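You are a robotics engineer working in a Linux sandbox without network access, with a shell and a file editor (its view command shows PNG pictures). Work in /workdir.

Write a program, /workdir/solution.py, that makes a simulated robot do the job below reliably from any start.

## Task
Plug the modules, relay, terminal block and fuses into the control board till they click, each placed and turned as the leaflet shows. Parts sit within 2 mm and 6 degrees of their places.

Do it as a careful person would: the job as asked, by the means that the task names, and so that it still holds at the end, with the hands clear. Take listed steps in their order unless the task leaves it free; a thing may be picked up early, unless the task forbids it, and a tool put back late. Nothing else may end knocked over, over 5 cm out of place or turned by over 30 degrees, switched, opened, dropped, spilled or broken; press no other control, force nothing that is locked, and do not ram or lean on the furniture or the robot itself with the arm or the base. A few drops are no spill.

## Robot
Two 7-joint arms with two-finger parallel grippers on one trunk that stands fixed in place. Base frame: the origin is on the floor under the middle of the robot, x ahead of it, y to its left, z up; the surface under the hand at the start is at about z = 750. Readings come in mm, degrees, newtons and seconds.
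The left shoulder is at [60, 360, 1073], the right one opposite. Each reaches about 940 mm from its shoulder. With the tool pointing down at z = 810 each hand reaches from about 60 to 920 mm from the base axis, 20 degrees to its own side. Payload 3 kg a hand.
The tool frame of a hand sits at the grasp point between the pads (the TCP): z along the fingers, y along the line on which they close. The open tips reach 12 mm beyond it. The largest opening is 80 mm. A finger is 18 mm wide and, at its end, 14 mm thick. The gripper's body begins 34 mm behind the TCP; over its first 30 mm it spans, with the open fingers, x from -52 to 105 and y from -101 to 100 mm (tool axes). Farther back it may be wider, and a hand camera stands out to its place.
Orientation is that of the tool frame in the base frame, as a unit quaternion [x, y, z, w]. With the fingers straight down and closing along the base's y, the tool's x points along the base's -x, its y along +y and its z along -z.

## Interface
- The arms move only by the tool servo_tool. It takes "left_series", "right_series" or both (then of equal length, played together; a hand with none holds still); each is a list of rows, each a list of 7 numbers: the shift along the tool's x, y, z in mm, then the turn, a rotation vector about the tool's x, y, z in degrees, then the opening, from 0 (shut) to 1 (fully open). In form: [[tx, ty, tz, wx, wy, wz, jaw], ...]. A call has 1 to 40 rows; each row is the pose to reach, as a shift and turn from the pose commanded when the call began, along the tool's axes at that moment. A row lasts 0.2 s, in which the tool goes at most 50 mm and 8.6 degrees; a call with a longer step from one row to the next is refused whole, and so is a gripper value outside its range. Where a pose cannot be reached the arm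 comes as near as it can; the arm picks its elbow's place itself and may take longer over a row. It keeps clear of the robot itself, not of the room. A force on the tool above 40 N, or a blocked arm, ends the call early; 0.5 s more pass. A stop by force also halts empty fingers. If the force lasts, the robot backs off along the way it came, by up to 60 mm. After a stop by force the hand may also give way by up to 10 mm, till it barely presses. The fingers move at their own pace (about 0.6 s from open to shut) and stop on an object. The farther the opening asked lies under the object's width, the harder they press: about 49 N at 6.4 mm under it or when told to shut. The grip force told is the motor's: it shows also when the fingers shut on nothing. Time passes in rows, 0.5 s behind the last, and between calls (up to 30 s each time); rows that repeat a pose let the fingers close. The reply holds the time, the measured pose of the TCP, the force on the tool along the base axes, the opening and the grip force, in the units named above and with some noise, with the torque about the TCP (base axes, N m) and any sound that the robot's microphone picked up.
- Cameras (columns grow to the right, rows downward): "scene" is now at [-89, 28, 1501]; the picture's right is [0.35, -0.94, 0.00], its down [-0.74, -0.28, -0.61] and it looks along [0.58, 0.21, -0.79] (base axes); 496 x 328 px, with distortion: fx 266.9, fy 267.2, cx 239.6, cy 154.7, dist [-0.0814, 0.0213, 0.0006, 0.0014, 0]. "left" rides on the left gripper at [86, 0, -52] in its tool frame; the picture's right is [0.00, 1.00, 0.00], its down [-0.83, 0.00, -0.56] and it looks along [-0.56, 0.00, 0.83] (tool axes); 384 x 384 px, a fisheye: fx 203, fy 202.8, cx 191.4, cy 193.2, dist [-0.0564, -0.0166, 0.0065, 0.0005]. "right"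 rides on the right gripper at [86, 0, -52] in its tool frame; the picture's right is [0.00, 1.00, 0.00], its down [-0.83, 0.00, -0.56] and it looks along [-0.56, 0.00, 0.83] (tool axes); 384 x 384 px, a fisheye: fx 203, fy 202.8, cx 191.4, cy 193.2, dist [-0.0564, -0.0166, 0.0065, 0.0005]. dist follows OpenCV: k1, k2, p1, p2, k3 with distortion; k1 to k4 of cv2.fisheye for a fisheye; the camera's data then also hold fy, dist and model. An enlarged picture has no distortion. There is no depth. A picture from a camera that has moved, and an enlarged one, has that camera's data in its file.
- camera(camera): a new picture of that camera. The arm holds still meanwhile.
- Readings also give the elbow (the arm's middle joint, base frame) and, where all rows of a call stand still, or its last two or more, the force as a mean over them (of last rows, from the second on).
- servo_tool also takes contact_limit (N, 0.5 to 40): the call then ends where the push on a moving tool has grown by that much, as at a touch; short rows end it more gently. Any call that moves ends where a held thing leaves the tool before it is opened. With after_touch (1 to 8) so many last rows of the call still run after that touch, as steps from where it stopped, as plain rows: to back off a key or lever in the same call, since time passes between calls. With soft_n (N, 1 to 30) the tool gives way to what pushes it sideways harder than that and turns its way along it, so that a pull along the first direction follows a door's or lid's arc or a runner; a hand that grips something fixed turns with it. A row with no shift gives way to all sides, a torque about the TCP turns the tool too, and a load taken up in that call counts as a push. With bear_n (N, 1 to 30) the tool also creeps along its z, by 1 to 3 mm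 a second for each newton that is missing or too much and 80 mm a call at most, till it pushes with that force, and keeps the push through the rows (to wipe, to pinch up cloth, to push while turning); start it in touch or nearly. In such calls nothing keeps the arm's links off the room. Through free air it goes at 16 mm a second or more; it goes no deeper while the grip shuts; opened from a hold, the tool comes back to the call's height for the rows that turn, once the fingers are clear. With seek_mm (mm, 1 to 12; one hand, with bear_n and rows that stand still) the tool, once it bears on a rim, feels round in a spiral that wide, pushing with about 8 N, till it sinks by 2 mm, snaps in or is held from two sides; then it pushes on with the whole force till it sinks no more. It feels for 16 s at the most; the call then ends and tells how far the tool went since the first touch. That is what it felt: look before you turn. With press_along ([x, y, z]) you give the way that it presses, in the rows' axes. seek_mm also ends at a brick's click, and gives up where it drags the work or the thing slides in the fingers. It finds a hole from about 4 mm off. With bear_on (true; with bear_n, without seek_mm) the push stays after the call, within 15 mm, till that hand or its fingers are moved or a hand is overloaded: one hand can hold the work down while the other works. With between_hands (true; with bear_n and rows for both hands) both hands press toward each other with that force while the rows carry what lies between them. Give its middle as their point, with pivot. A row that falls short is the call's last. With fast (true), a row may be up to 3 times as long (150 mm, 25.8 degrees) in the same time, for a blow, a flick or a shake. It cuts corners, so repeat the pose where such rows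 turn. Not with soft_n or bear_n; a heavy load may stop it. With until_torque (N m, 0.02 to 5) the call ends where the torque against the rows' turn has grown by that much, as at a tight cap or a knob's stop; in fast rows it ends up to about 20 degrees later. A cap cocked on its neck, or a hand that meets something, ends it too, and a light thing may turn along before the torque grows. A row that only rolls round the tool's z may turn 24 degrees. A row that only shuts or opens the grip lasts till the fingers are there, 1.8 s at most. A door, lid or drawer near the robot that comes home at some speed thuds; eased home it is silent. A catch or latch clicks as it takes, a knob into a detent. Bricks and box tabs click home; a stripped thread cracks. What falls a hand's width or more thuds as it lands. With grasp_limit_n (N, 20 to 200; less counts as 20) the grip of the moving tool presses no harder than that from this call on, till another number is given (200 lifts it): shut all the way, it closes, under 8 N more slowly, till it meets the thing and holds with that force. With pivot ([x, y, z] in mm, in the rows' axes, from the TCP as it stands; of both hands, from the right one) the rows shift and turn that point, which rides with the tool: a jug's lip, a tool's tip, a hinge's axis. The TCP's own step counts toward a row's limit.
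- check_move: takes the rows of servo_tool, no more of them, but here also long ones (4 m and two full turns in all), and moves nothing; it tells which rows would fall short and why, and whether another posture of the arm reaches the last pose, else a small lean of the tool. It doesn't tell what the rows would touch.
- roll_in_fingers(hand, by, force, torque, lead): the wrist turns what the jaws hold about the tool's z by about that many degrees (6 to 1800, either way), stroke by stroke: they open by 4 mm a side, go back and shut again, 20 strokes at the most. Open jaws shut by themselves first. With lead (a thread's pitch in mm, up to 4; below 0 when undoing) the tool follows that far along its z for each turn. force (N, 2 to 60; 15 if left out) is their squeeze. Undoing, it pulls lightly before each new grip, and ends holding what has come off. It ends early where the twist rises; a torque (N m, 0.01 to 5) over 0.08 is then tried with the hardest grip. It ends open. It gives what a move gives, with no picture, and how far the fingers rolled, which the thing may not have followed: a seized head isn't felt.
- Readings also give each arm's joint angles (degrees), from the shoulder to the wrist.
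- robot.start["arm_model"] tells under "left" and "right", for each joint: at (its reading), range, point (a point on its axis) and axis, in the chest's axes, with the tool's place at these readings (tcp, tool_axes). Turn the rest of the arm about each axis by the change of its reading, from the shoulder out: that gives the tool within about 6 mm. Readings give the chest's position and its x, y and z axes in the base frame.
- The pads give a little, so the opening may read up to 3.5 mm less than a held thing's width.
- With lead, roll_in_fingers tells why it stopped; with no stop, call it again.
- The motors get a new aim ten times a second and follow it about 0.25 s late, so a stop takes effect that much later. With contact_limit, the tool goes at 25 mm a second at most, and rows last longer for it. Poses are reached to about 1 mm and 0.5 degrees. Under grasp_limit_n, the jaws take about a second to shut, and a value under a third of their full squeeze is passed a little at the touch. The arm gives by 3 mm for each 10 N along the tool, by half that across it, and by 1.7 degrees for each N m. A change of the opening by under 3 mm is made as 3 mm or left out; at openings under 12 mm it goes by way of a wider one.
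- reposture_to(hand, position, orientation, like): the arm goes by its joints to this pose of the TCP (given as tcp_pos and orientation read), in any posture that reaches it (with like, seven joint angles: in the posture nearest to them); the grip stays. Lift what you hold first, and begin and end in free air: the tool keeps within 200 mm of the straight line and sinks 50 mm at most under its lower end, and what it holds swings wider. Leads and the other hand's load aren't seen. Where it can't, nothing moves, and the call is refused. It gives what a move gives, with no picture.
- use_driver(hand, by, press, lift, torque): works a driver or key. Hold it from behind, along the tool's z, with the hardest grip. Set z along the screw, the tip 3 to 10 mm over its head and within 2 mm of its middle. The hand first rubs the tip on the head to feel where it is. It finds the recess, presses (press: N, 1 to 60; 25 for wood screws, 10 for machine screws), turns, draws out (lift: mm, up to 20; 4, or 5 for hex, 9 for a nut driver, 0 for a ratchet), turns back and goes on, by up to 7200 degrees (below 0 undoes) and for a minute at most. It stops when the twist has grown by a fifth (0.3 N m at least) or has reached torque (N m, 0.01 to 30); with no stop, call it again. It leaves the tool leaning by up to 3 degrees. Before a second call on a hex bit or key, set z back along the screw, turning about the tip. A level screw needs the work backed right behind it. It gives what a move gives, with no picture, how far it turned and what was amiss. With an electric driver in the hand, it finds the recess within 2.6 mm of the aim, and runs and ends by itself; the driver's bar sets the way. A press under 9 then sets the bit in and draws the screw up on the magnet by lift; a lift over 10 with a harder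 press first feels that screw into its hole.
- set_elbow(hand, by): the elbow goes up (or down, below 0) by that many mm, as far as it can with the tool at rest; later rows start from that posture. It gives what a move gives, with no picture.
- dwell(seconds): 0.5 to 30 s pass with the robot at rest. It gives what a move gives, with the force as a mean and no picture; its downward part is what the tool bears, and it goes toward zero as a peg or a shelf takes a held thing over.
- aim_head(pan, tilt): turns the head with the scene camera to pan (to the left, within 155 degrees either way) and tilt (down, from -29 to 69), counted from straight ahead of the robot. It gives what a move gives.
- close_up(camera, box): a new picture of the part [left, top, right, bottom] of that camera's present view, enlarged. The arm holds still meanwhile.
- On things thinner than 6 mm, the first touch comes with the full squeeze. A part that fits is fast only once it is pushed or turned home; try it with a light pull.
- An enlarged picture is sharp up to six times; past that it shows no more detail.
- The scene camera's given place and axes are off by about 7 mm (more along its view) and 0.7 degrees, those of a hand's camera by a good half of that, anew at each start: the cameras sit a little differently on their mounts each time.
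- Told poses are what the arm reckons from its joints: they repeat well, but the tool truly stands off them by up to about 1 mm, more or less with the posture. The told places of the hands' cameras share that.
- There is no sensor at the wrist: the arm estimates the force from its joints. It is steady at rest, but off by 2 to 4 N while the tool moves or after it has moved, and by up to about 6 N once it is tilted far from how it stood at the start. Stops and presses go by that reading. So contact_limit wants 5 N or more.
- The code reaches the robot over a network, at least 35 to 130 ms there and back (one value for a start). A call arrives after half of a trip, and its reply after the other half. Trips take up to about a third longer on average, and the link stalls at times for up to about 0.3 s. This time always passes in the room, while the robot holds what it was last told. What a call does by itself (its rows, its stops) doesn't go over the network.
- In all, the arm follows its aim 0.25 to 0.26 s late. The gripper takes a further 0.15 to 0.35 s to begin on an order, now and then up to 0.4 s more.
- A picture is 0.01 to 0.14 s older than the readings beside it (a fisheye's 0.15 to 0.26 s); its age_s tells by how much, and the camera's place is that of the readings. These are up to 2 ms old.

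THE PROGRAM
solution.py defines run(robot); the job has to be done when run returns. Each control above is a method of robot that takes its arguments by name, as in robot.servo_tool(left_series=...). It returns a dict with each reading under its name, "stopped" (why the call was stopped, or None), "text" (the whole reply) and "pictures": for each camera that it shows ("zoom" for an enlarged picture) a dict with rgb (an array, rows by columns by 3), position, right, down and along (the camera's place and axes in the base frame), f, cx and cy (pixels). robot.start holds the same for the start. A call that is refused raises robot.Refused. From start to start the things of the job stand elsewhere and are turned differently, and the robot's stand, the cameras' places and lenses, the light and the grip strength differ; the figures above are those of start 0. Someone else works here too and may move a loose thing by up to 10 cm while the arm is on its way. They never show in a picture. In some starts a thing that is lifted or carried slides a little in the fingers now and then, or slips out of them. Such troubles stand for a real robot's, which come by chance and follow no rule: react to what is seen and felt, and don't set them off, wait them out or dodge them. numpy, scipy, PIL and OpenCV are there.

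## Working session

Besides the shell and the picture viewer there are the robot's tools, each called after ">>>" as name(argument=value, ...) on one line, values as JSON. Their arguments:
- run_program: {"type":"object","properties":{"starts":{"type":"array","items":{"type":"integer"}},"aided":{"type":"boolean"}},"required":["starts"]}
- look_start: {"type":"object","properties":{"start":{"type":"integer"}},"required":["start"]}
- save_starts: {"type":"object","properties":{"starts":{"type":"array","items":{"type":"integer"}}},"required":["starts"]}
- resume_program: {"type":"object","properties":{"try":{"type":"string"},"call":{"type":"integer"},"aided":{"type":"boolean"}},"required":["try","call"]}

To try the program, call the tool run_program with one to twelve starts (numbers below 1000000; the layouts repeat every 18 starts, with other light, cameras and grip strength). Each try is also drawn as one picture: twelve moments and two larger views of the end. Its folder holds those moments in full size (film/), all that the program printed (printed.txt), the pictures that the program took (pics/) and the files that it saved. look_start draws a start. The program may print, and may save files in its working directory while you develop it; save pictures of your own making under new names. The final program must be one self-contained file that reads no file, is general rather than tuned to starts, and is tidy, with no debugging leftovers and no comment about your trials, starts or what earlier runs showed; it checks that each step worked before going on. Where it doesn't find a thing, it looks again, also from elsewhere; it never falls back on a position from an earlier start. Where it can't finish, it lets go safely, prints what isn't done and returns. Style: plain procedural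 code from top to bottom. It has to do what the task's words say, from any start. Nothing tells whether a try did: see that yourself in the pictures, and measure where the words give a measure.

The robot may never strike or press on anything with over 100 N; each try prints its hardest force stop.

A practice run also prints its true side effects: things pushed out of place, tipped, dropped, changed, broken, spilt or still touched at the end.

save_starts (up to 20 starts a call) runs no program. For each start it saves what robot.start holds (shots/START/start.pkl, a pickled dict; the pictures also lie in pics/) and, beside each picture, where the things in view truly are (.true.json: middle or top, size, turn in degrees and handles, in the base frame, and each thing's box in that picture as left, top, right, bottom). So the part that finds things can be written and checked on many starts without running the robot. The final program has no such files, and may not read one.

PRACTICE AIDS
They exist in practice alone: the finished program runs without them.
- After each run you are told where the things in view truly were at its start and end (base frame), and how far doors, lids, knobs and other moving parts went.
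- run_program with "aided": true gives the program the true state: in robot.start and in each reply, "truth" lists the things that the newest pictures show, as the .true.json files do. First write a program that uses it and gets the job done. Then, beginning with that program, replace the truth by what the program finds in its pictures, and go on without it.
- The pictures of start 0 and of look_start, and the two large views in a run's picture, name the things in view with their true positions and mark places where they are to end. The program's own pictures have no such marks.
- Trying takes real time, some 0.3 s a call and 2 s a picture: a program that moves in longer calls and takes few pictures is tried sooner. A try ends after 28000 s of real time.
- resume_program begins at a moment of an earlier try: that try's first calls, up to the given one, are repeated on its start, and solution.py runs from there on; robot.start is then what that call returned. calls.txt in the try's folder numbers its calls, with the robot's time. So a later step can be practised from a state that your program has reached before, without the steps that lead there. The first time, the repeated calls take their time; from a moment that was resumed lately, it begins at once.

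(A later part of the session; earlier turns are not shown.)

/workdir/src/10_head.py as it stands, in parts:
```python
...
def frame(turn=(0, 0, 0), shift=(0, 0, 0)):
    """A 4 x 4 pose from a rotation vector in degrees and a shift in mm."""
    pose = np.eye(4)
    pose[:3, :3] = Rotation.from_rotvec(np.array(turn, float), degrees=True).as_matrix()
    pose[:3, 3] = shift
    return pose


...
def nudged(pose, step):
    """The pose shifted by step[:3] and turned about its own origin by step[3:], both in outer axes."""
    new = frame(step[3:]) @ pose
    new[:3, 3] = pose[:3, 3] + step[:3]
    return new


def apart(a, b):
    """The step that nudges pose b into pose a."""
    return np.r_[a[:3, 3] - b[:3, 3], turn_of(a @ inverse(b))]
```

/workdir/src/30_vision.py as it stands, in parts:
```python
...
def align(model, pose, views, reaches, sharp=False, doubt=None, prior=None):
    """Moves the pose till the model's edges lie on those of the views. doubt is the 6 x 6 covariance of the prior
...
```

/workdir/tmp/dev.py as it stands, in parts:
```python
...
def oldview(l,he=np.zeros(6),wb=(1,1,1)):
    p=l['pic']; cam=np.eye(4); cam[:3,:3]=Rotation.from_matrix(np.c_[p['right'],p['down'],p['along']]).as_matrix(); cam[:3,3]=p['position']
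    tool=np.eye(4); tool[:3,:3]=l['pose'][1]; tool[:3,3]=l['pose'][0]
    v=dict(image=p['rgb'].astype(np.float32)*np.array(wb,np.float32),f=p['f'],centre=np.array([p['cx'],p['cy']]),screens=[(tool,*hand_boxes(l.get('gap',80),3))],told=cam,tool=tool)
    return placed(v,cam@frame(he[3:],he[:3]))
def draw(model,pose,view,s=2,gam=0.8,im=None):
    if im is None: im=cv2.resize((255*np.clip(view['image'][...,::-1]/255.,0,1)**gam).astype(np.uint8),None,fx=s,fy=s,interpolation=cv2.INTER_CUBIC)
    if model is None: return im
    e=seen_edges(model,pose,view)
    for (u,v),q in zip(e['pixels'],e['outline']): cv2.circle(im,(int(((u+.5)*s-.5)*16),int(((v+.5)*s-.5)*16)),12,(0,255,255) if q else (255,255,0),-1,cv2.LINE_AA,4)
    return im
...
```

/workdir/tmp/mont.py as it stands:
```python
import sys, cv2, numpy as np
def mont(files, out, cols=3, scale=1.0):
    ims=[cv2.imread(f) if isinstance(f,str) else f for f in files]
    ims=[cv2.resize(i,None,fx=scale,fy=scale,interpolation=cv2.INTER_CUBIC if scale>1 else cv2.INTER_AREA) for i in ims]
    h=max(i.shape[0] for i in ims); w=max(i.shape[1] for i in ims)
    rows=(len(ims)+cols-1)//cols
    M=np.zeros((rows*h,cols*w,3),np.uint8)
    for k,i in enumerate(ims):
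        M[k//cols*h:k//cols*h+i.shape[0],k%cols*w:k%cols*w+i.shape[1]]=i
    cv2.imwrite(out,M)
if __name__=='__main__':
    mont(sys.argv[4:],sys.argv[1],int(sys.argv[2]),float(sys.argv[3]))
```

```bash
cd /workdir && cat src/30_vision.py && cat tmp/base.py && cat tmp/dev.py && cat tmp/fing.py
```

```text
def project(view, points):
    local = carry(view['inward'], points)
    return local[..., :2] / np.maximum(local[..., 2:], 1.0) * view['f'] + view['centre']


def rays(view, pixels):
    flat = (np.asarray(pixels, float) - view['centre']) / view['f']
    return unit(np.concatenate([flat, np.ones(flat.shape[:-1] + (1,))], -1) @ view['pose'][:3, :3].T)


def placed(view, pose):
    return dict(view, pose=pose, inward=inverse(pose))


def cast(eye, ways, low, high):
    """Distance along each ray to each axis-parallel box, infinite where it misses."""
    slow = (1 / np.where(np.abs(ways) < 1e-7, 1e-7, ways)).astype(np.float32)
    near, far = np.float32(0), np.float32(np.inf)
    for k in range(3):
        a = slow[:, k, None] * (low[:, k] - eye[k]).astype(np.float32)
        b = slow[:, k, None] * (high[:, k] - eye[k]).astype(np.float32)
        near, far = np.maximum(near, np.minimum(a, b)), np.minimum(far, np.maximum(a, b))
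    return np.where(far > near, near, np.inf)


def screen_distance(view, ways):
    """How far each ray gets before it meets something known to stand in the view."""
    reach = np.full(len(ways), np.inf)
    for pose, low, high in view['screens']:
        eye = carry(inverse(pose), view['pose'][:3, 3])
        reach = np.minimum(reach, cast(eye, ways @ pose[:3, :3], low, high).min(1))
    return reach


def stuff_along(model, pose, view, ways):
    """The model's stuff that each ray meets first, or BACKGROUND, and the distance to it."""
    eye = carry(inverse(pose), view['pose'][:3, 3])
    reach = cast(eye, ways @ pose[:3, :3], model['low'], model['high'])
    first = reach.min(1)
    return np.where(np.isfinite(first), model['stuff'][reach.argmin(1)], BACKGROUND), first


def misfit(colours, stuff):
    """How badly white-balanced colours suit a stuff, from 0 to 4."""
    total = colours.sum(-1) + 3
    like = COLOUR_TABLE[stuff]
    spread = like[..., 3] + 5 / total
    hue = (((colours + 1) / total[..., None] - like[..., :3] / like[..., :3].sum(-1, keepdims=True)) ** 2).sum(-1)
    light = np.log(total / like[..., :3].sum(-1)) / like[..., 4]
    cost = np.minimum(0.5 * hue / spread ** 2 + 0.5 * light ** 2, 4)
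    return np.where(stuff == BACKGROUND, np.minimum(cost, 2), cost)


def sample(view, pixels):
    grid = pixels.astype(np.float32)
    return cv2.remap(view['image'], grid[..., 0], grid[..., 1], cv2.INTER_LINEAR, borderMode=cv2.BORDER_REPLICATE)


def inside(view, pixels, margin=3):
    return ((pixels > margin) & (pixels < np.array(view['image'].shape[1::-1]) - 1 - margin)).all(-1)


def seen_edges(model, pose, view):
    """The model's edge points that the view should show: pixel, outward normal, stuff on both sides, and
    how each moves along its normal when the pose is nudged."""
    camera = view['pose'][:3, 3]
    eye = carry(inverse(pose), camera)
    toward = eye - model['points']
    facing = (np.einsum('nk,nfk->nf', toward, model['faces']) > 0).sum(1)
    world = carry(pose, model['points'])
    pixels = project(view, world)
    pick = np.nonzero((facing > 0) & inside(view, pixels))[0]
    length = np.linalg.norm(toward[pick], axis=1)
    reach = cast(eye, -toward[pick] / length[:, None], model['low'], model['high'])
    reach[np.arange(len(pick)), model['owner'][pick]] = np.inf
    clear = np.minimum(reach.min(1, initial=np.inf), screen_distance(view, unit(world[pick] - camera)))
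    pick = pick[clear > length - 0.1]
    world, pixels = world[pick], pixels[pick]
    along = unit(project(view, world + 0.1 * model['runs'][pick] @ pose[:3, :3].T) - pixels + 1e-9)
    normal = along[:, ::-1] * [1, -1]
    outward = project(view, world + 0.1 * model['faces'][pick].sum(1) @ pose[:3, :3].T) - pixels
    normal *= np.where((outward * normal).sum(1) < 0, -1, 1)[:, None]
    slope = np.stack([((project(view, world + 0.1 * e) - pixels) * normal).sum(1) * 10 for e in (EX, EY, EZ)], 1)
    own = model['stuff'][model['owner'][pick]]
    beyond = stuff_along(model, pose, view, rays(view, pixels + 1.5 * normal))[0]
    outline = facing[pick] == 1
    return dict(pick=pick, pixels=pixels, normal=normal, own=own, beyond=np.where(outline, beyond, own),
                outline=outline, slope=np.c_[slope, np.radians(np.cross(world - pose[:3, 3], slope))])


def edge_profiles(view, edges, steps):
    tangent = edges['normal'][:, ::-1] * [1, -1]
    line = edges['pixels'][:, None] + edges['normal'][:, None] * steps[:, None]
    return sum(sample(view, line + k * tangent[:, None]) for k in (-1.5, 0, 1.5)) / 3


def border_strength(view, edges, steps):
    """Along each edge point's normal, how much each place looks like the border between its two stuffs (0 to 1)."""
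    colours = edge_profiles(view, edges, steps)
    lean = np.clip(misfit(colours, edges['beyond'][:, None]) - misfit(colours, edges['own'][:, None]), -1.5, 1.5)
    kernel = np.array([[1, 1, 1, 0, -1, -1, -1]], np.float32) / 9
    return np.maximum(cv2.filter2D(lean.astype(np.float32), -1, kernel, borderType=cv2.BORDER_REPLICATE), 0)


def best_peaks(strength, steps, reach):
    """For each row the offset and height of its best peak, near ones preferred."""
    middle = strength[:, 1:-1]
    peaks = (middle >= strength[:, 2:]) & (middle > strength[:, :-2]) & (np.abs(steps[1:-1]) <= reach)
    worth = np.where(peaks, np.sqrt(middle) * np.exp(-0.5 * (steps[1:-1] / reach) ** 2), 0)
    rows, k = np.arange(len(worth)), worth.argmax(1) + 1
    a, b, c = strength[rows, k - 1], strength[rows, k], strength[rows, k + 1]
    offset = steps[k] + (steps[1] - steps[0]) * np.clip(0.5 * (a - c) / np.minimum(a - 2 * b + c, -1e-6), -1, 1)
    return offset, np.where(worth.max(1) > 0, b, 0)


def edge_offsets(model, pose, view, reach, sharp):
    """Finds the model's edges within reach (mm) of where the pose puts them: by colour, or by contrast if sharp.
    Gives the edges, their offsets in pixels, their weights and the reach in pixels."""
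    edges = seen_edges(model, pose, view)
    reach = max(reach * view['f'] / np.linalg.norm(pose[:3, 3] - view['pose'][:3, 3]), 1.5)
    if not sharp:
        edges = {key: value[edges['own'] != edges['beyond']] for key, value in edges.items()}
    if not len(edges['pick']):
        return edges, np.zeros(0), np.zeros(0), reach
    if sharp:
        steps = np.arange(-reach - 2, reach + 2.1, 0.5)
        colours = edge_profiles(view, edges, steps)
        offset, height = best_peaks(np.linalg.norm(colours[:, 2:] - colours[:, :-2], axis=2), steps[1:-1], reach)
        weight = np.clip((height - 3) / 12, 0, 1) * np.where(edges['outline'], 1, 0.5)
    else:
        stride = max(reach / 10, 0.7)
        steps = np.arange(-reach - 4 * stride, reach + 4.1 * stride, stride)
        offset, weight = best_peaks(border_strength(view, edges, steps), steps, reach)
    return edges, offset, weight, reach


def align(model, pose, views, reaches, sharp=False, doubt=None, prior=None):
    """Moves the pose till the model's edges lie on those of the views. doubt is the 6 x 6 covariance of the prior
    pose. Gives the pose, the share of edges that agree and the information that the views hold about the pose."""
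    stiff = np.linalg.inv(np.diag([20.0] * 3 + [30.0] * 3) ** 2 if doubt is None else doubt)
    prior = pose if prior is None else prior
    agreed, known = 0.0, np.zeros((6, 6))
    for reach in reaches:
        found = [edge_offsets(model, pose, view, reach, sharp) for view in views]
        slope = np.concatenate([f[0]['slope'] / f[3] for f in found])
        offset = np.concatenate([f[1] / f[3] for f in found])
        weight = np.concatenate([f[2] for f in found])
        if weight.sum() < 5:
            return pose, 0.0, np.zeros((6, 6))
        step = np.zeros(6)
        for width in (1.0, 0.6, 0.4, 0.3, 0.25):
            trust = weight / (1 + ((offset - slope @ step) / width) ** 2) ** 2
            known = slope.T * trust @ slope
            step = np.linalg.solve(known + stiff, slope.T @ (trust * offset) + stiff @ apart(prior, pose))
        pose = nudged(pose, step)
        outline = np.concatenate([f[0]['own'] != f[0]['beyond'] for f in found])
        agreed = ((weight > 0.2) & (np.abs(offset - slope @ step) < 0.5))[outline].sum() / max(outline.sum(), 1)
    return pose, agreed, known
import numpy as np, cv2
from scipy.spatial.transform import Rotation as Rot

class Arm:
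    pass

def pose_of(r, hand):
    return np.array(r[hand+'_tcp_pos'],float), Rot.from_quat(r[hand+'_orientation']).as_matrix()

def down(yaw=0.0):
    return Rot.from_euler('z',yaw,degrees=True).as_matrix() @ np.diag([-1.,1,-1])

S={}
def rot(v): return Rot.from_rotvec(v,degrees=True).as_matrix()
def split(hand,p,R):
    z=R[:,2]; ax=np.cross([0,0,-1.],z); n=np.linalg.norm(ax)
    t=ax/n*np.degrees(np.arctan2(n,-z[2])) if n>1e-9 else np.zeros(3)
    y=(rot(t).T@R)[:,1]; psi=np.degrees(np.arctan2(-y[0],y[1]))
    s=1 if hand=='left' else -1
    mid=np.degrees(np.arctan2(p[1]-360*s,p[0]-60))-45*s
    return t,(psi-mid+180)%360-180+mid
def move(robot, hand, p, R, jaw=1.0, step=40, rstep=7.5, **kw):
    p0,R0=pose_of(S['r'],hand); p=np.array(p,float)
    t0,a0=split(hand,p0,R0); t1,a1=split(hand,p,R)
    n=int(max(1,np.ceil(np.linalg.norm(p-p0)/step),np.ceil(np.hypot(np.linalg.norm(t1-t0),a1-a0)/rstep)))
    if n>40:
        move(robot,hand,(p+p0)/2,rot((t0+t1)/2)@down((a0+a1)/2),jaw,step,rstep,**kw)
        return move(robot,hand,p,R,jaw,step,rstep,**kw)
    if abs(a1-a0)>150:
        move(robot,hand,(p+p0)/2,rot((t0+t1)/2)@down((a0+a1)/2),jaw,step,rstep,**kw)
        return move(robot,hand,p,R,jaw,step,rstep,**kw)
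    rows=[]
    for k in range(1,n+1):
        f=k/n; Rk=rot(t0+(t1-t0)*f)@down(a0+(a1-a0)*f)
        rows.append([*map(float,R0.T@(p-p0)*f),*map(float,Rot.from_matrix(R0.T@Rk).as_rotvec(degrees=True)),jaw])
    r=robot.servo_tool(**{hand+'_series':rows},**kw)
    if r['stopped']: print('STOP',hand,p.round(),r['stopped'])
    S['r']=r
    return r

def project(pic,P):
    P=np.atleast_2d(np.array(P,float))-pic['position']
    x=P@pic['right'];y=P@pic['down'];z=P@pic['along']
    if pic.get('model')=='fisheye':
        r=np.hypot(x,y)+1e-9;th=np.arctan2(r,z);k=pic['dist']
        td=th*(1+k[0]*th**2+k[1]*th**4+k[2]*th**6+k[3]*th**8)
        u=x/r*td;v=y/r*td
    elif pic.get('model')=='radial':
        k=pic['dist'];a=x/z;b=y/z;r2=a*a+b*b;g=1+k[0]*r2+k[1]*r2**2+k[4]*r2**3
        u=a*g+2*k[2]*a*b+k[3]*(r2+2*a*a);v=b*g+k[2]*(r2+2*b*b)+2*k[3]*a*b
    else:
        u=x/z;v=y/z
    return np.c_[pic['cx']+pic['f']*u,pic['cy']+pic.get('fy',pic['f'])*v]

CAM_P=np.array([86.,0,-52]); CAM_A=np.array([-0.5616,0,0.8274])
def cam_now(hand):
    p,R=pose_of(S['r'],hand)
    d=dict(robot_start['pictures'][hand]); p0,R0=pose_of(robot_start,hand)
    for k in ('right','down','along'): d[k]=R@R0.T@d[k]
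    d['position']=p+R@R0.T@(d['position']-p0)
    return d
def look(robot,hand,P,R,d,half,jaw=1.0,go=True):
    if go:
        r=move(robot,hand,np.array(P)-R@(CAM_P+d*CAM_A),R,jaw)
        S['r']=robot.dwell(seconds=0.5)
    u,v=project(cam_now(hand),P)[0]
    z=robot.close_up(camera=hand,box=[int(u-half),int(v-half),int(u-half)+2*half,int(v-half)+2*half])
    LOG.append(dict(hand=hand,pose=pose_of(S['r'],hand),pic=z['pictures']['zoom'],P=np.array(P),tag=S.get('tag'),gap=S['r'][hand+'_finger_gap'],q=S['r'][hand+'_joint angles']))
    return z['pictures']['zoom']
LOG=[]
def begin(robot):
    global robot_start
    robot_start=robot.start; S['r']=robot.start
import glob,pickle,sys,os
os.environ['OMP_NUM_THREADS']='1';os.environ['OPENBLAS_NUM_THREADS']='1'
sys.path.insert(0,'/workdir/tmp')
for _f in sorted(glob.glob('/workdir/src/[0-9]*.py')): exec(compile(open(_f).read(),_f,'exec'))
from mont import mont
np.set_printoptions(precision=2,suppress=True,linewidth=170)
def oldview(l,he=np.zeros(6),wb=(1,1,1)):
    p=l['pic']; cam=np.eye(4); cam[:3,:3]=Rotation.from_matrix(np.c_[p['right'],p['down'],p['along']]).as_matrix(); cam[:3,3]=p['position']
    tool=np.eye(4); tool[:3,:3]=l['pose'][1]; tool[:3,3]=l['pose'][0]
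    v=dict(image=p['rgb'].astype(np.float32)*np.array(wb,np.float32),f=p['f'],centre=np.array([p['cx'],p['cy']]),screens=[(tool,*hand_boxes(l.get('gap',80),3))],told=cam,tool=tool)
    return placed(v,cam@frame(he[3:],he[:3]))
def draw(model,pose,view,s=2,gam=0.8,im=None):
    if im is None: im=cv2.resize((255*np.clip(view['image'][...,::-1]/255.,0,1)**gam).astype(np.uint8),None,fx=s,fy=s,interpolation=cv2.INTER_CUBIC)
    if model is None: return im
    e=seen_edges(model,pose,view)
    for (u,v),q in zip(e['pixels'],e['outline']): cv2.circle(im,(int(((u+.5)*s-.5)*16),int(((v+.5)*s-.5)*16)),12,(0,255,255) if q else (255,255,0),-1,cv2.LINE_AA,4)
    return im
def fit_dims(blocks,p,free,items,spacing,reaches,sharp=True,prior=1.0,verbose=True):
    """items: list of [pose, [views]]; each item's pose is free"""
    p=dict(p); p0=dict(p)
    for reach in reaches:
        m=make_model(blocks(p),spacing); D=[]
        for k in free:
            d=None
            for e in (1e-4,-1e-4):
                m2=make_model(blocks(dict(p,**{k:p[k]+e})),spacing)
                if m2['points'].shape==m['points'].shape: d=(m2['points']-m['points'])/e; break
            D.append(d if d is not None else np.zeros_like(m['points']))
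        D=np.array(D); A=[];b=[];W=[]
        for n,(pose,views) in enumerate(items):
            for v in views:
                e,off,w,r=edge_offsets(m,pose,v,reach,sharp)
                J=np.zeros((len(off),len(free)+6*len(items))); J[:,len(free)+6*n:len(free)+6*n+6]=e['slope']
                J[:,:len(free)]=np.einsum('knj,nj->nk',D[:,e['pick']]@pose[:3,:3].T,e['slope'][:,:3])
                A.append(J/r);b.append(off/r);W.append(w)
        A=np.concatenate(A);b=np.concatenate(b);W=np.concatenate(W); x=np.zeros(A.shape[1])
        lam=np.r_[np.full(len(free),1/prior**2),np.full(6*len(items),1/25)]
        x0=np.r_[[p0[k]-p[k] for k in free],np.zeros(6*len(items))]
        for width in(1,.6,.4,.3,.25):
            t=W/(1+((b-A@x)/width)**2)**2
            x=np.linalg.solve(A.T*t@A+np.diag(lam),A.T@(t*b)+lam*x0)
        for k,d in zip(free,x): p[k]+=d
        for n,it in enumerate(items): it[0]=nudged(it[0],x[len(free)+6*n:len(free)+6*n+6])
        if verbose: print(reach,'agree %.2f'%((W>.2)&(abs(b-A@x)<.5)).mean(),end='; ')
    print({k:round(float(v),2) for k,v in p.items()})
    return p
exec(open('/workdir/tmp/dev.py').read())
L=[l for l in pickle.load(open('/workdir/runs/007_start8/log.pkl','rb')) if l['tag']=='finger']
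he=np.array([-0.4,-1.22,-7.62,-0.28,-0.02,0.02])
def fm(p,gap):
    xa,xb,z0=p['xa'],p['xb'],p['z0']
    lines=[((xa,p['pt'],z0+1),(xa,p['pt'],7),(0,-1,0)),((xa,p['ft'],z0+1),(xa,p['ft'],7),(0,1,0)),
      ((xa-1,p['yi'],z0),(xb+1,p['yi'],z0),(0,-1,0)),((xb,p['yi']+p['sl'],z0-1),(xb-p['tp'],p['yi']+12*p['sl'],z0-12),(0,-1,-1)),
      ((xa,p['yo']+p['so'],z0-1),(xa+p['tp'],p['yo']+13*p['so'],z0-13),(0,1,1)),((xa,p['yi']+p['sl'],z0-1),(xa+p['tp'],p['yi']+12*p['sl'],z0-12),(0,-1,-1)),
      ((8,10.5,p['zt']),(8,12.5,p['zt']),(0,0,1)),((xb,2,z0),(xb,7.5,z0),(0,0,-1)),((xa,1.5,z0),(xa,7.5,z0),(0,0,-1)),((8,2,p['zt']),(8,9,p['zt']),(0,0,1))]
    P=[];R=[];F=[]
    for s in(-1,1):
        for a,b,o in lines:
            a,b=[(np.array(q)+[0,gap/2,0])*[1,s,1]+[0,p['dy'],0] for q in(a,b)]; o=unit(np.array(o,float))*[1,s,1]
            for t in np.linspace(0,1,14): P.append(a+(b-a)*t);R.append(unit(b-a));F.append((unit(np.array([86,0,-52.])-a),o*.5-unit(np.array([86,0,-52.])-a)))
    return dict(points=np.array(P),runs=np.array(R),faces=np.array(F),owner=np.zeros(len(P),int),low=np.zeros((1,3)),high=np.zeros((1,3)),stuff=np.array([STUFF['steel']]))
p=dict(pt=9.5,ft=14,z0=-5.1,xa=9,xb=-9,yi=8.3,yo=15.5,sl=.55,so=.6,zt=10.9,dy=.6,tp=.8)
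V=[]
for l in L:
    v=oldview(l,he); v['screens']=[]; v['gap']=round(l['gap']); V.append(v)
free=list(p)
for reach in (1,1,.7,.5,.3,.3,.2):
    A=[];b=[];W=[]
    for v in V:
        m=fm(p,v['gap']); D=np.array([(fm(dict(p,**{k:p[k]+1e-4}),v['gap'])['points']-m['points'])/1e-4 for k in free])
        e,off,w,r=edge_offsets(m,v['tool'],v,reach,True)
        A.append(np.einsum('knj,nj->nk',D[:,e['pick']]@v['tool'][:3,:3].T,e['slope'][:,:3])/r);b.append(off/r);W.append(w)
    A=np.concatenate(A);b=np.concatenate(b);W=np.concatenate(W); x=np.zeros(len(free))
    for width in(1,.6,.4,.3):
        t=W/(1+((b-A@x)/width)**2)**2; x=np.linalg.solve(A.T*t@A+np.eye(len(x))*3,A.T@(t*b))
    for k,d in zip(free,x): p[k]+=d
print({k:round(float(v),2) for k,v in p.items()})
for v,u in zip(V[::2],V[1::2]):
    m=fm(p,v['gap']); pose,a,_=align(m,v['tool'],[v,u],(.5,.3,.2),True); print(apart(pose,v['tool']),a)
mont([draw(fm(p,V[i]['gap']),V[i]['tool'],V[i],gam=.55)[:600] for i in (0,5)],'/workdir/tmp/a.png',2)
```

View /workdir/start0/pics/000_scene.png

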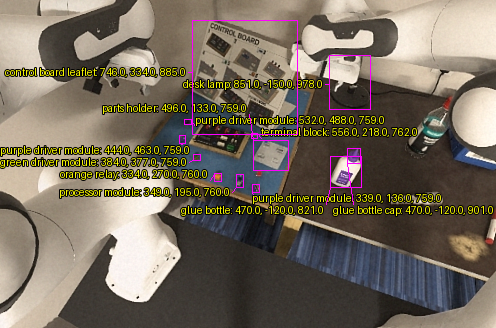

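```bash
cd /workdir && cat tmp/mont.py && cat tmp/fitboard.py && python3 - <<'E'
import pickle
for f in ('runs/005_start0/log.pkl','runs/006_start12/log.pkl','runs/007_start8/log.pkl'):
    L=pickle.load(open(f,'rb'))
    print(f,[(i,l.get('tag'),l['hand'],l['P'].round().tolist(),round(l['pic']['f'])) for i,l in enumerate(L)])
E
cat shots/0/pics/000_scene.true.json | head -c 2500; ls shots/0 shots/0/pics
```

```text
import sys, cv2, numpy as np
def mont(files, out, cols=3, scale=1.0):
    ims=[cv2.imread(f) if isinstance(f,str) else f for f in files]
    ims=[cv2.resize(i,None,fx=scale,fy=scale,interpolation=cv2.INTER_CUBIC if scale>1 else cv2.INTER_AREA) for i in ims]
    h=max(i.shape[0] for i in ims); w=max(i.shape[1] for i in ims)
    rows=(len(ims)+cols-1)//cols
    M=np.zeros((rows*h,cols*w,3),np.uint8)
    for k,i in enumerate(ims):
        M[k//cols*h:k//cols*h+i.shape[0],k%cols*w:k%cols*w+i.shape[1]]=i
    cv2.imwrite(out,M)
if __name__=='__main__':
    mont(sys.argv[4:],sys.argv[1],int(sys.argv[2]),float(sys.argv[3]))
exec(open('/workdir/tmp/dev.py').read())
P0=dict(dp=38,dy=33,drow=12.7,dl=23.2,dw=5.4,dh=8.5,px=-46.4,py=-20,prow=15.24,pl=41,fx=19,fy1=-3.6,fy2=-33.6,fl=24.6,fw=11,fh=9,
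 tx=57.8,ty=-35.7,tl=25.5,tw=12,th=9,r1x=51.9,r2x=64,ry=-3.6,r1l=13,r2l=8,rw=5.4,rh=8.5,bl=170,bw=110,wl=196,ww=122,wz=-6,wt=8,sl=16.5,sw=2.6,gl=21,gw=8,bx=0,by=0,wx=0,wy=0,dx=0)
def blocks(p):
    B=[]
    for k in range(4):
        for s in(-1,1): B.append(('red' if s<0 else 'black',(p['dx']+(k-1.5)*p['dp']+s*p['drow']/2,p['dy'],p['dh']/2),(p['dw'],p['dl'],p['dh']),0))
    for s in(-1,1): B.append(('black',(p['px'],p['py']+s*p['prow']/2,p['dh']/2),(p['pl'],p['dw'],p['dh']),0))
    for y in(p['fy1'],p['fy2']):
        B.append(('cream',(p['fx'],y,p['fh']/2),(p['fl'],p['fw'],p['fh']),0))
    B.append(('green',(p['tx'],p['ty'],p['th']/2),(p['tl'],p['tw'],p['th']),0))
    B.append(('cream',(p['r1x'],p['ry'],p['rh']/2),(p['rw'],p['r1l'],p['rh']),0))
    B.append(('cream',(p['r2x'],p['ry'],p['rh']/2),(p['rw'],p['r2l'],p['rh']),0))
    B.append(('black',(p['bx'],p['by'],-.8),(p['bl'],p['bw'],1.6),0))
    B.append(('wood',(p['wx'],p['wy'],p['wz']-p['wt']/2),(p['wl'],p['ww'],p['wt']),0))
    return B
L=[l for l in pickle.load(open('/workdir/runs/007_start8/log.pkl','rb')) if l['tag']=='board' or l['tag'].startswith('sock')]
V=[oldview(l) for l in L]
print(np.array([apart(inverse(v['tool'])@v['told'],inverse(V[0]['tool'])@V[0]['told']) for v in V]).std(0), (inverse(V[0]['tool'])@V[0]['told']).round(4))
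pose0=frame((0,0,-90),(497,331,763)); p=dict(P0); m=make_model(blocks(p),1.5)
items=[]
for v in V[:8]:
    pose,a,_=align(m,pose0,[v],(10,8,6,5,4,3,2,1.5),doubt=np.diag([5,5,5,.5,.5,1])**2); items.append([pose,[v]]); print(apart(pose,pose0),a)
free=[k for k in p if k not in('bx','by','drow','prow')]
p=fit_dims(blocks,p,free,items,1.5,(3,3,2,2,1.5),sharp=False)
p=fit_dims(blocks,p,free,items,1.5,(1.5,1,1))
m=make_model(blocks(p),1.5)
def handeye(items):
    def f(x):
        return np.concatenate([apart(v[0]['told']@frame(x[3:6],x[:3])@v[0]['inward']@pose,nudged(pose0,x[6:]))*[1,1,1,3,3,3] for pose,v in items])
    r=least_squares(f,np.zeros(12)); print('he',r.x); print(r.fun.reshape(-1,6)/[1,1,1,3,3,3]); return r.x
x=handeye(items)
V=[oldview(l,x[:6]) for l in L]; pose0=nudged(pose0,x[6:]); items=[]
for v in V:
    pose,a,_=align(m,pose0,[v],(3,2,1.5),doubt=np.diag([2,2,2,.3,.3,.3])**2); items.append([pose,[v]])
p=fit_dims(blocks,p,free,items,1.5,(1,1,.7,.5,.4,.3,.3))
m=make_model(blocks(p),1.5)
x=handeye(items)
mont([draw(m,i[0],i[1][0],s=1) for i in items[:4]+items[9:17]],'/workdir/tmp/a.png',4)
runs/005_start0/log.pkl [(0, None, 'left', [502.0, 325.0, 767.0], 308), (1, None, 'left', [502.0, 325.0, 767.0], 309), (2, None, 'left', [502.0, 325.0, 767.0], 309), (3, None, 'left', [502.0, 325.0, 767.0], 274), (4, None, 'left', [502.0, 325.0, 767.0], 275), (5, None, 'left', [444.0, 463.0, 759.0], 1194), (6, None, 'left', [444.0, 463.0, 759.0], 1191), (7, None, 'left', [444.0, 463.0, 759.0], 1191), (8, None, 'left', [444.0, 463.0, 759.0], 1186), (9, None, 'left', [384.0, 377.0, 759.0], 790), (10, None, 'left', [384.0, 377.0, 759.0], 1194), (11, None, 'left', [384.0, 377.0, 759.0], 1194), (12, None, 'left', [384.0, 377.0, 759.0], 1189), (13, None, 'left', [349.0, 195.0, 760.0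], 708), (14, None, 'left', [349.0, 195.0, 760.0], 708), (15, None, 'left', [349.0, 195.0, 760.0], 699), (16, None, 'left', [349.0, 195.0, 760.0], 701), (17, None, 'left', [401.0, 147.0, 754.0], 1191), (18, None, 'left', [401.0, 147.0, 754.0], 1191), (19, None, 'left', [401.0, 147.0, 754.0], 1184), (20, None, 'left', [401.0, 147.0, 754.0], 1184), (21, None, 'left', [334.0, 270.0, 760.0], 1194), (22, None, 'left', [334.0, 270.0, 760.0], 1194), (23, None, 'left', [334.0, 270.0, 760.0], 1179), (24, None, 'left', [334.0, 270.0, 760.0], 1179)]
runs/006_start12/log.pkl [(0, None, 'right', [450.0, 220.0, 1070.0], 263), (1, None, 'right', [450.0, 220.0, 1070.0], 263), (2, None, 'right', [450.0, 220.0, 1070.0], 263), (3, None, 'right', [450.0, 220.0, 1070.0], 263), (4, None, 'right', [450.0, 220.0, 1038.0], 740), (5, None, 'right', [450.0, 220.0, 1038.0], 720), (6, None, 'right', [450.0, 220.0, 1038.0], 713), (7, None, 'right', [450.0, 220.0, 1038.0], 688), (8, None, 'left', [450.0, 220.0, 1030.0], 509), (9, None, 'left', [404.0, 266.0, 758.0], 1191), (10, None, 'left', [404.0, 266.0, 758.0], 1191), (11, None, 'left', [404.0, 266.0, 758.0], 1191), (12, None, 'left', [404.0, 266.0, 758.0], 1191), (13, None, 'left', [404.0, 266.0, 758.0], 1191), (14, None, 'left', [487.0, 140.0, 759.0], 424), (15, None, 'left', [487.0, 140.0, 759.0], 424)]
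runs/007_start8/log.pkl [(0, 'board', 'left', [502.0, 325.0, 770.0], 361), (1, 'board', 'left', [502.0, 325.0, 770.0], 361), (2, 'board', 'left', [502.0, 325.0, 770.0], 361), (3, 'board', 'left', [502.0, 325.0, 770.0], 360), (4, 'board', 'left', [502.0, 325.0, 770.0], 361), (5, 'board', 'left', [502.0, 325.0, 770.0], 360), (6, 'board', 'left', [502.0, 325.0, 770.0], 360), (7, 'board', 'left', [502.0, 325.0, 770.0], 360), (8, 'sock0', 'left', [487.0, 375.0, 770.0], 740), (9, 'sock1', 'left', [487.0, 270.0, 770.0], 740), (10, 'sock2', 'left', [537.0, 365.0, 770.0], 739), (11, 'sock3', 'left', [537.0, 290.0, 770.0], 741), (12, 'sock4', 'left', [487.0, 325.0, 770.0], 740), (13, 'sock0', 'left', [487.0, 375.0, 770.0], 741), (14, 'sock1', 'left', [487.0, 270.0, 770.0], 740), (15, 'sock2', 'left', [537.0, 365.0, 770.0], 739), (16, 'sock3', 'left', [537.0, 290.0, 770.0], 741), (17, 'sock4', 'left', [487.0, 325.0, 770.0], 740), (18, 'sock0', 'left', [487.0, 375.0, 770.0], 739), (19, 'sock1', 'left', [487.0, 270.0, 770.0], 741), (20, 'sock2', 'left', [537.0, 365.0, 770.0], 739), (21, 'sock3', 'left', [537.0, 290.0, 770.0], 741), (22, 'sock4', 'left', [487.0, 325.0, 770.0], 740), (23, 'finger', 'left', [351.0, 341.0, 860.0], 555), (24, 'finger', 'left', [352.0, 249.0, 860.0], 546), (25, 'finger', 'left', [352.0, 321.0, 860.0], 651), (26, 'finger', 'left', [352.0, 269.0, 860.0], 644), (27, 'finger', 'left', [352.0, 309.0, 860.0], 691), (28, 'finger', 'left', [352.0, 281.0, 860.0], 686), (29, 'leaf', 'left', [616.0, 153.0, 795.0], 568), (30, 'leaf', 'left', [656.0, 148.0, 870.0], 519), (31, 'leaf', 'left', [656.0, 288.0, 870.0], 781), (32, 'leaf', 'left', [616.0, 288.0, 795.0], 809)]
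{"time_s": 0.0, "things": [{"name": "purple driver module", "centre": [532.0, 488.0, 759.0], "size": [15.0, 20.0, 22.0], "yaw": 51.0, "tilt": 100, "foot_top_z": [750.0, 769.0], "box": [184, 119, 191, 124]}, {"name": "purple driver module", "centre": [444.0, 463.0, 759.0], "size": [15.0, 20.0, 22.0], "yaw": -137.0, "tilt": 100, "foot_top_z": [750.0, 769.0], "box": [179, 135, 185, 143]}, {"name": "purple driver module", "centre": [339.0, 136.0, 759.0], "size": [15.0, 20.0, 22.0], "yaw": 132.0, "tilt": 100, "foot_top_z": [750.0, 769.0], "box": [252, 184, 259, 192]}, {"name": "green driver module", "centre": [384.0, 377.0, 759.0], "size": [15.0, 20.0, 22.0], "yaw": 56.0, "tilt": 100, "foot_top_z": [750.0, 769.0], "box": [193, 154, 200, 160]}, {"name": "processor module", "centre": [349.0, 195.0, 760.0], "size": [46.0, 18.0, 16.0], "yaw": 10.0, "tilt": 0, "foot_top_z": [752.0, 768.0], "box": [236, 174, 243, 187]}, {"name": "red blade fuse", "centre": [401.0, 147.0, 754.0], "size": [19.0, 5.0, 19.0], "yaw": 13.0, "tilt": 87, "foot_top_z": [751.0, 757.0]}, {"name": "blue blade fuse", "centre": [542.0, 162.0, 759.0], "size": [19.0, 5.0, 19.0], "yaw": -171.0, "tilt": 87, "foot_top_z": [756.0, 762.0]}, {"name": "orange relay", "centre": [334.0, 270.0, 760.0], "size": [19.0, 15.0, 21.0], "yaw": 79.0, "tilt": 90, "foot_top_z": [752.0, 767.0], "box": [214, 173, 221, 181]}, {"name": "terminal block", "centre": [556.0, 218.0, 762.0], "size": [21.0, 13.0, 20.0], "yaw": -66.0, "tilt": 95, "foot_top_z": [752.0, 771.0], "box": [251, 133, 257, 138]}, {"name": "glue bottle cap", "centre": [470.0, -120.0, 901.0], "size": [30.0, 30.0, 47.0], "yaw": -90.0, "tilt": 0, "foot_top_z": [878.0, 925.0], "box": [347, 148, 360, 163]}, {"name": "glue bottle", "centre": [470.0, -120.0, 821.0], "size": [66.0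, 42.0, 142.0], "yaw": -90.0, "tilt": 0, "foot_top_z": [750.0, 892.0], "box": [330, 156, 361, 187]}, {"name": "parts holder", "centre": [496.0, 133.0, 759.0], "size": [96.0, 104.0, 14.0], "yaw": -96.0, "tilt": 0, "foot_top_z": [752.0, 765.0], "box": [253, 140, 288, 170]}, {"name": "desk lamp", "centre": [851.0, -150.0, 978.0], "size": [170.0, 374.0, 456.0], "yaw": -60.0, "tilt": 0, "foot_top_z": [750.0, 1206.0], "box": [329, 55, 370, 109]}, {"name": "control board leaflet", "centre": [746.0, 334.0, 885.0], "size": [420.0, 193.0, 265.0], "yaw": -107.0, "tilt": 0, "foot_top_z": [752.0, 1017.0], "box": [192, 20, 297, 134]}]}shots/0:
pics
start.pkl

shots/0/pics:
000_left.json
000_left.png
000_left.true.json
000_right.json
000_right.png
000_right.true.json
000_scene.json
000_scene.png
000_scene.true.json
```

```bash
cd /workdir && python3 - <<'E'
exec(open('/workdir/tmp/dev.py').read())
L=pickle.load(open('runs/005_start0/log.pkl','rb'))
mont([draw(None,None,oldview(l),s=1) for l in L[5:13]],'tmp/a.png',4)
mont([draw(None,None,oldview(l),s=1) for l in L[13:25]],'tmp/b.png',4)
L=pickle.load(open('runs/006_start12/log.pkl','rb'))
mont([draw(None,None,oldview(l),s=1) for l in L[9:16]],'tmp/c.png',4)
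E
```

```text
(no output)
```

View /workdir/tmp/a.png

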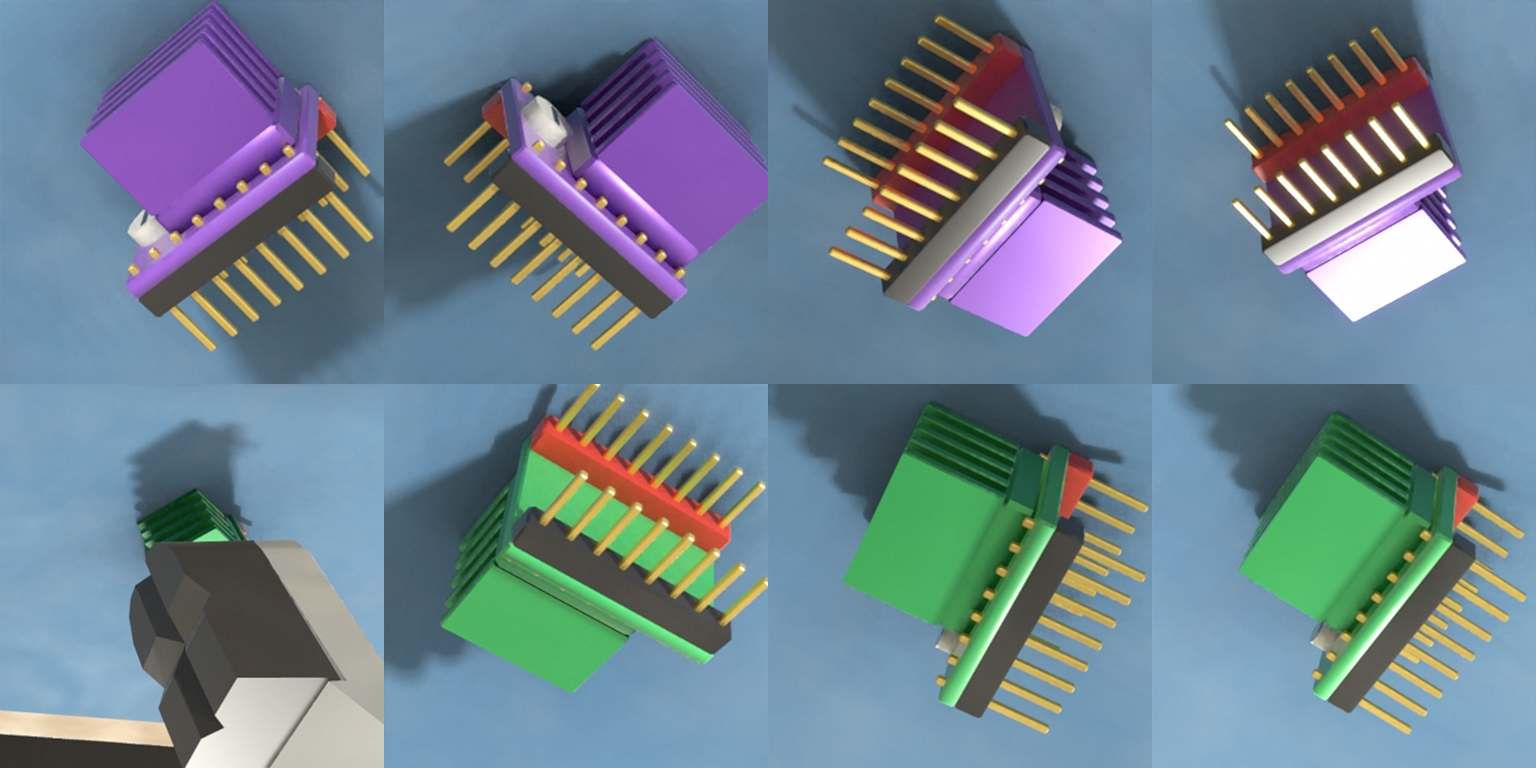

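View /workdir/tmp/b.png

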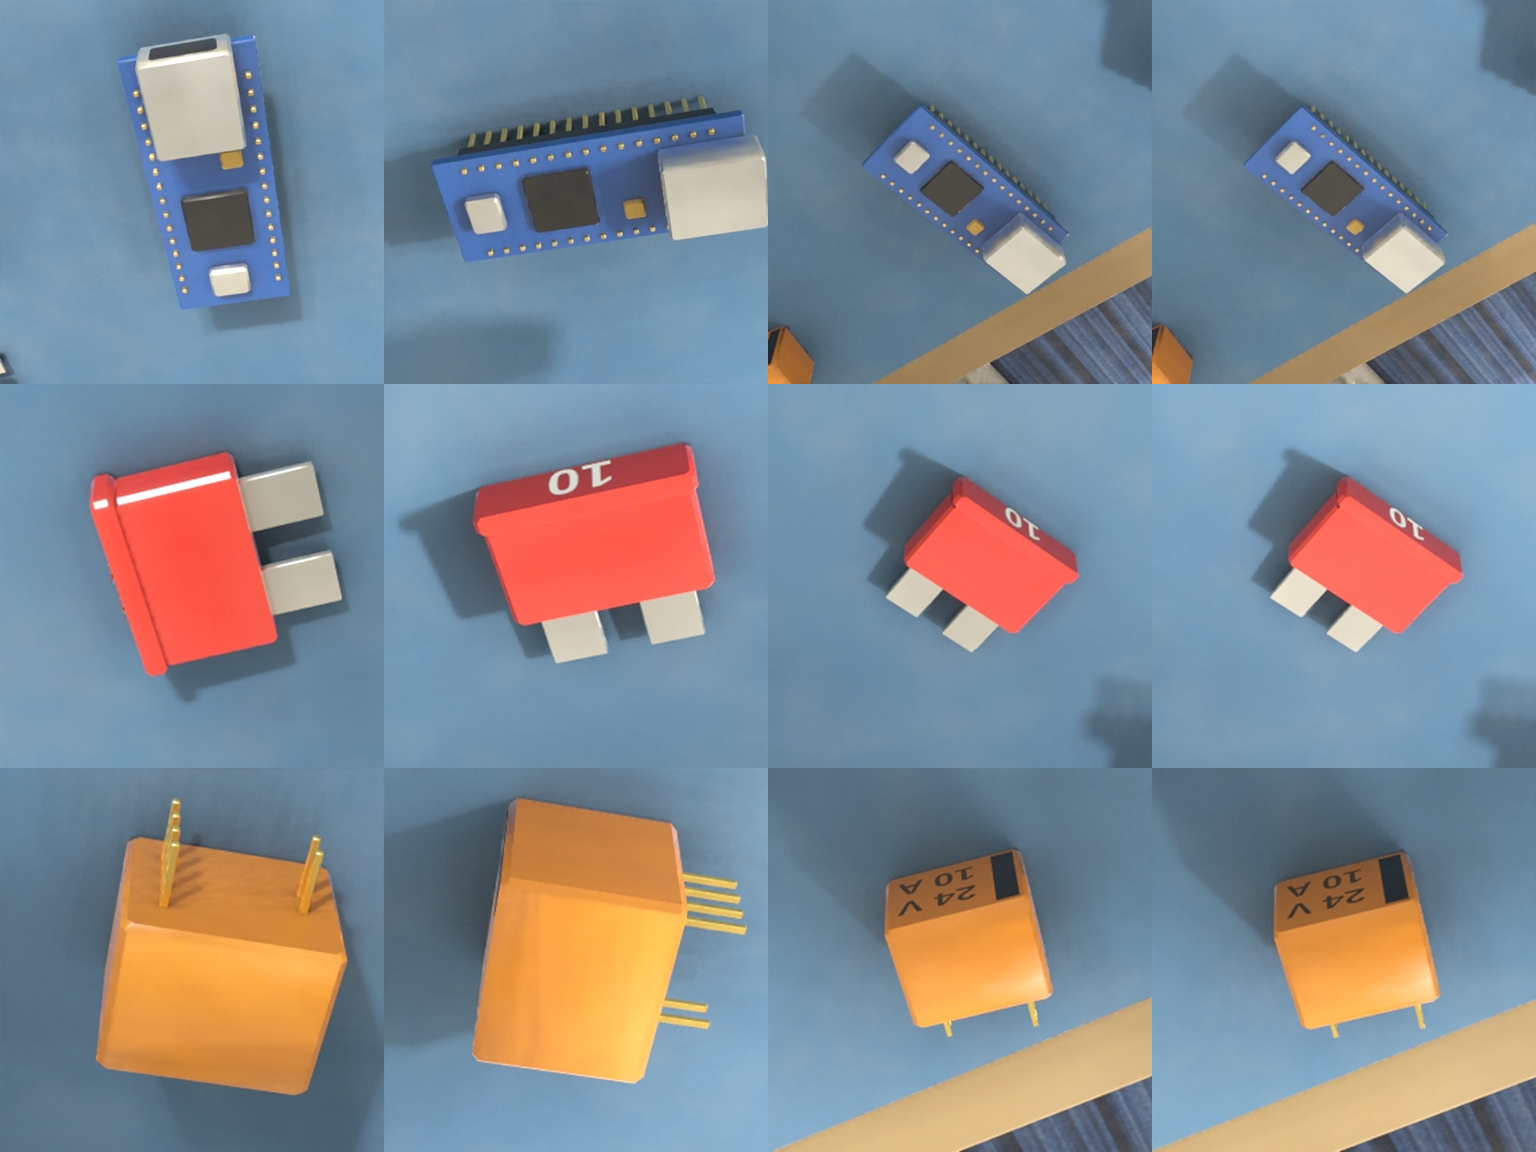

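View /workdir/tmp/c.png

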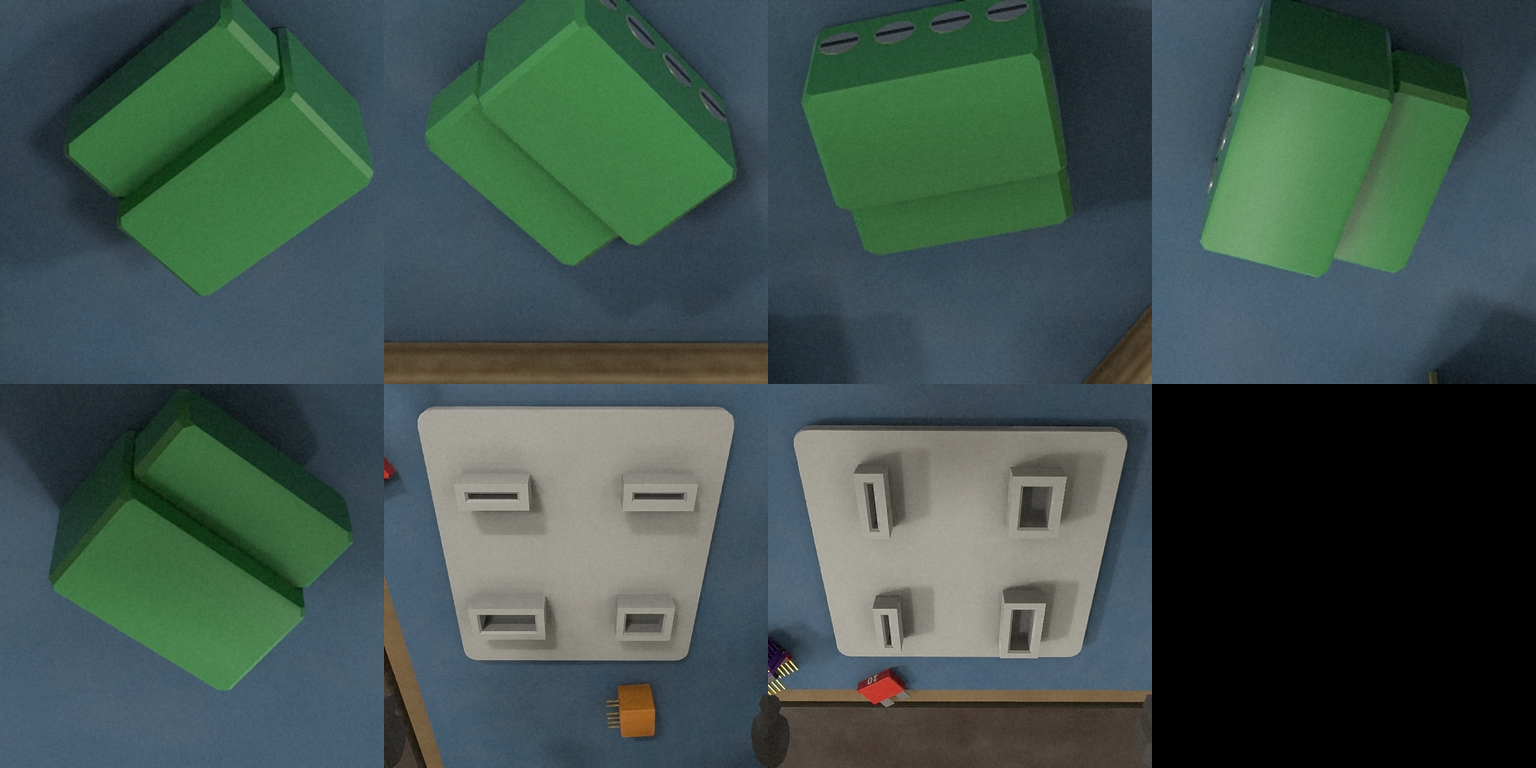

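```bash
cd /workdir && cat > tmp/fitparts.py <<'E'
exec(open('/workdir/tmp/dev.py').read())
def handeye(items,pose0):
    def f(x):
        return np.concatenate([apart(v[0]['told']@frame(x[3:6],x[:3])@v[0]['inward']@pose,nudged(pose0,x[6:]))*[1,1,1,3,3,3] for pose,v in items])
    r=least_squares(f,np.zeros(12)); print('he',r.x, 'res',np.abs(r.fun.reshape(-1,6)/[1,1,1,3,3,3]).max(0)); return r.x
def wb(l):
    im=l['pic']['rgb'].reshape(-1,3).astype(float); c=im/(im.sum(1,keepdims=True)+1)
    m=(np.abs(c-np.array([66,90,111])/267).max(1)<.05)
    return np.array([66,90,111])/np.median(im[m],0) if m.sum()>100 else np.ones(3)
L=pickle.load(open('/workdir/runs/005_start0/log.pkl','rb'))
if __name__=='__main__':
    print([wb(l) for l in L[5:]])
    g=np.median([wb(l) for l in L[5:]],0); g/=g.mean()
    pose0=frame((0,0,-90),(502,325,770)); items=[]
    for l in L[:5]:
        v=oldview(l,wb=g)
        pose,a,_=align(BOARD,pose0,[v],(10,8,6,5,4,3,2,1.5),doubt=np.diag([5,5,5,.5,.5,1])**2)
        pose,a,_=align(BOARD,pose,[v],(1.5,1,.7,.5),True)
        items.append([pose,[v]]); print(apart(pose,pose0),a)
    handeye(items,pose0)
E
python3 tmp/fitparts.py
```

```text
[array([0.79, 0.78, 0.77]), array([0.87, 0.84, 0.83]), array([0.86, 0.84, 0.85]), array([0.76, 0.76, 0.76]), array([0.62, 0.62, 0.62]), array([0.72, 0.68, 0.67]), array([0.72, 0.7 , 0.7 ]), array([0.65, 0.63, 0.63]), array([0.69, 0.68, 0.68]), array([0.75, 0.74, 0.75]), array([0.87, 0.88, 0.9 ]), array([0.8 , 0.82, 0.83]), array([0.75, 0.76, 0.76]), array([0.69, 0.68, 0.69]), array([0.73, 0.71, 0.72]), array([0.64, 0.63, 0.64]), array([0.96, 0.95, 0.97]), array([0.69, 0.69, 0.7 ]), array([0.85, 0.84, 0.87]), array([0.82, 0.82, 0.83])]
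[-10.82   5.64   6.43  -0.18  -0.47   0.05] 0.9387186629526463
[-9.86  0.33  6.91  0.52 -0.36  0.12] 0.9704391891891891
[-4.46 -1.42  6.06  0.39 -0.52  0.08] 0.8951342281879194
[-1.26  1.65  5.6   0.29 -0.12  0.21] 0.8787330316742081
[-1.64  1.68  5.37  0.32 -0.1   0.24] 0.8959276018099548
he [ 1.27  0.68  9.25  0.21 -0.92  1.59 -5.5   4.08 -1.58  0.15 -0.3  -1.69] res [0.24 0.06 0.82 0.25 0.21 0.1 ]
```

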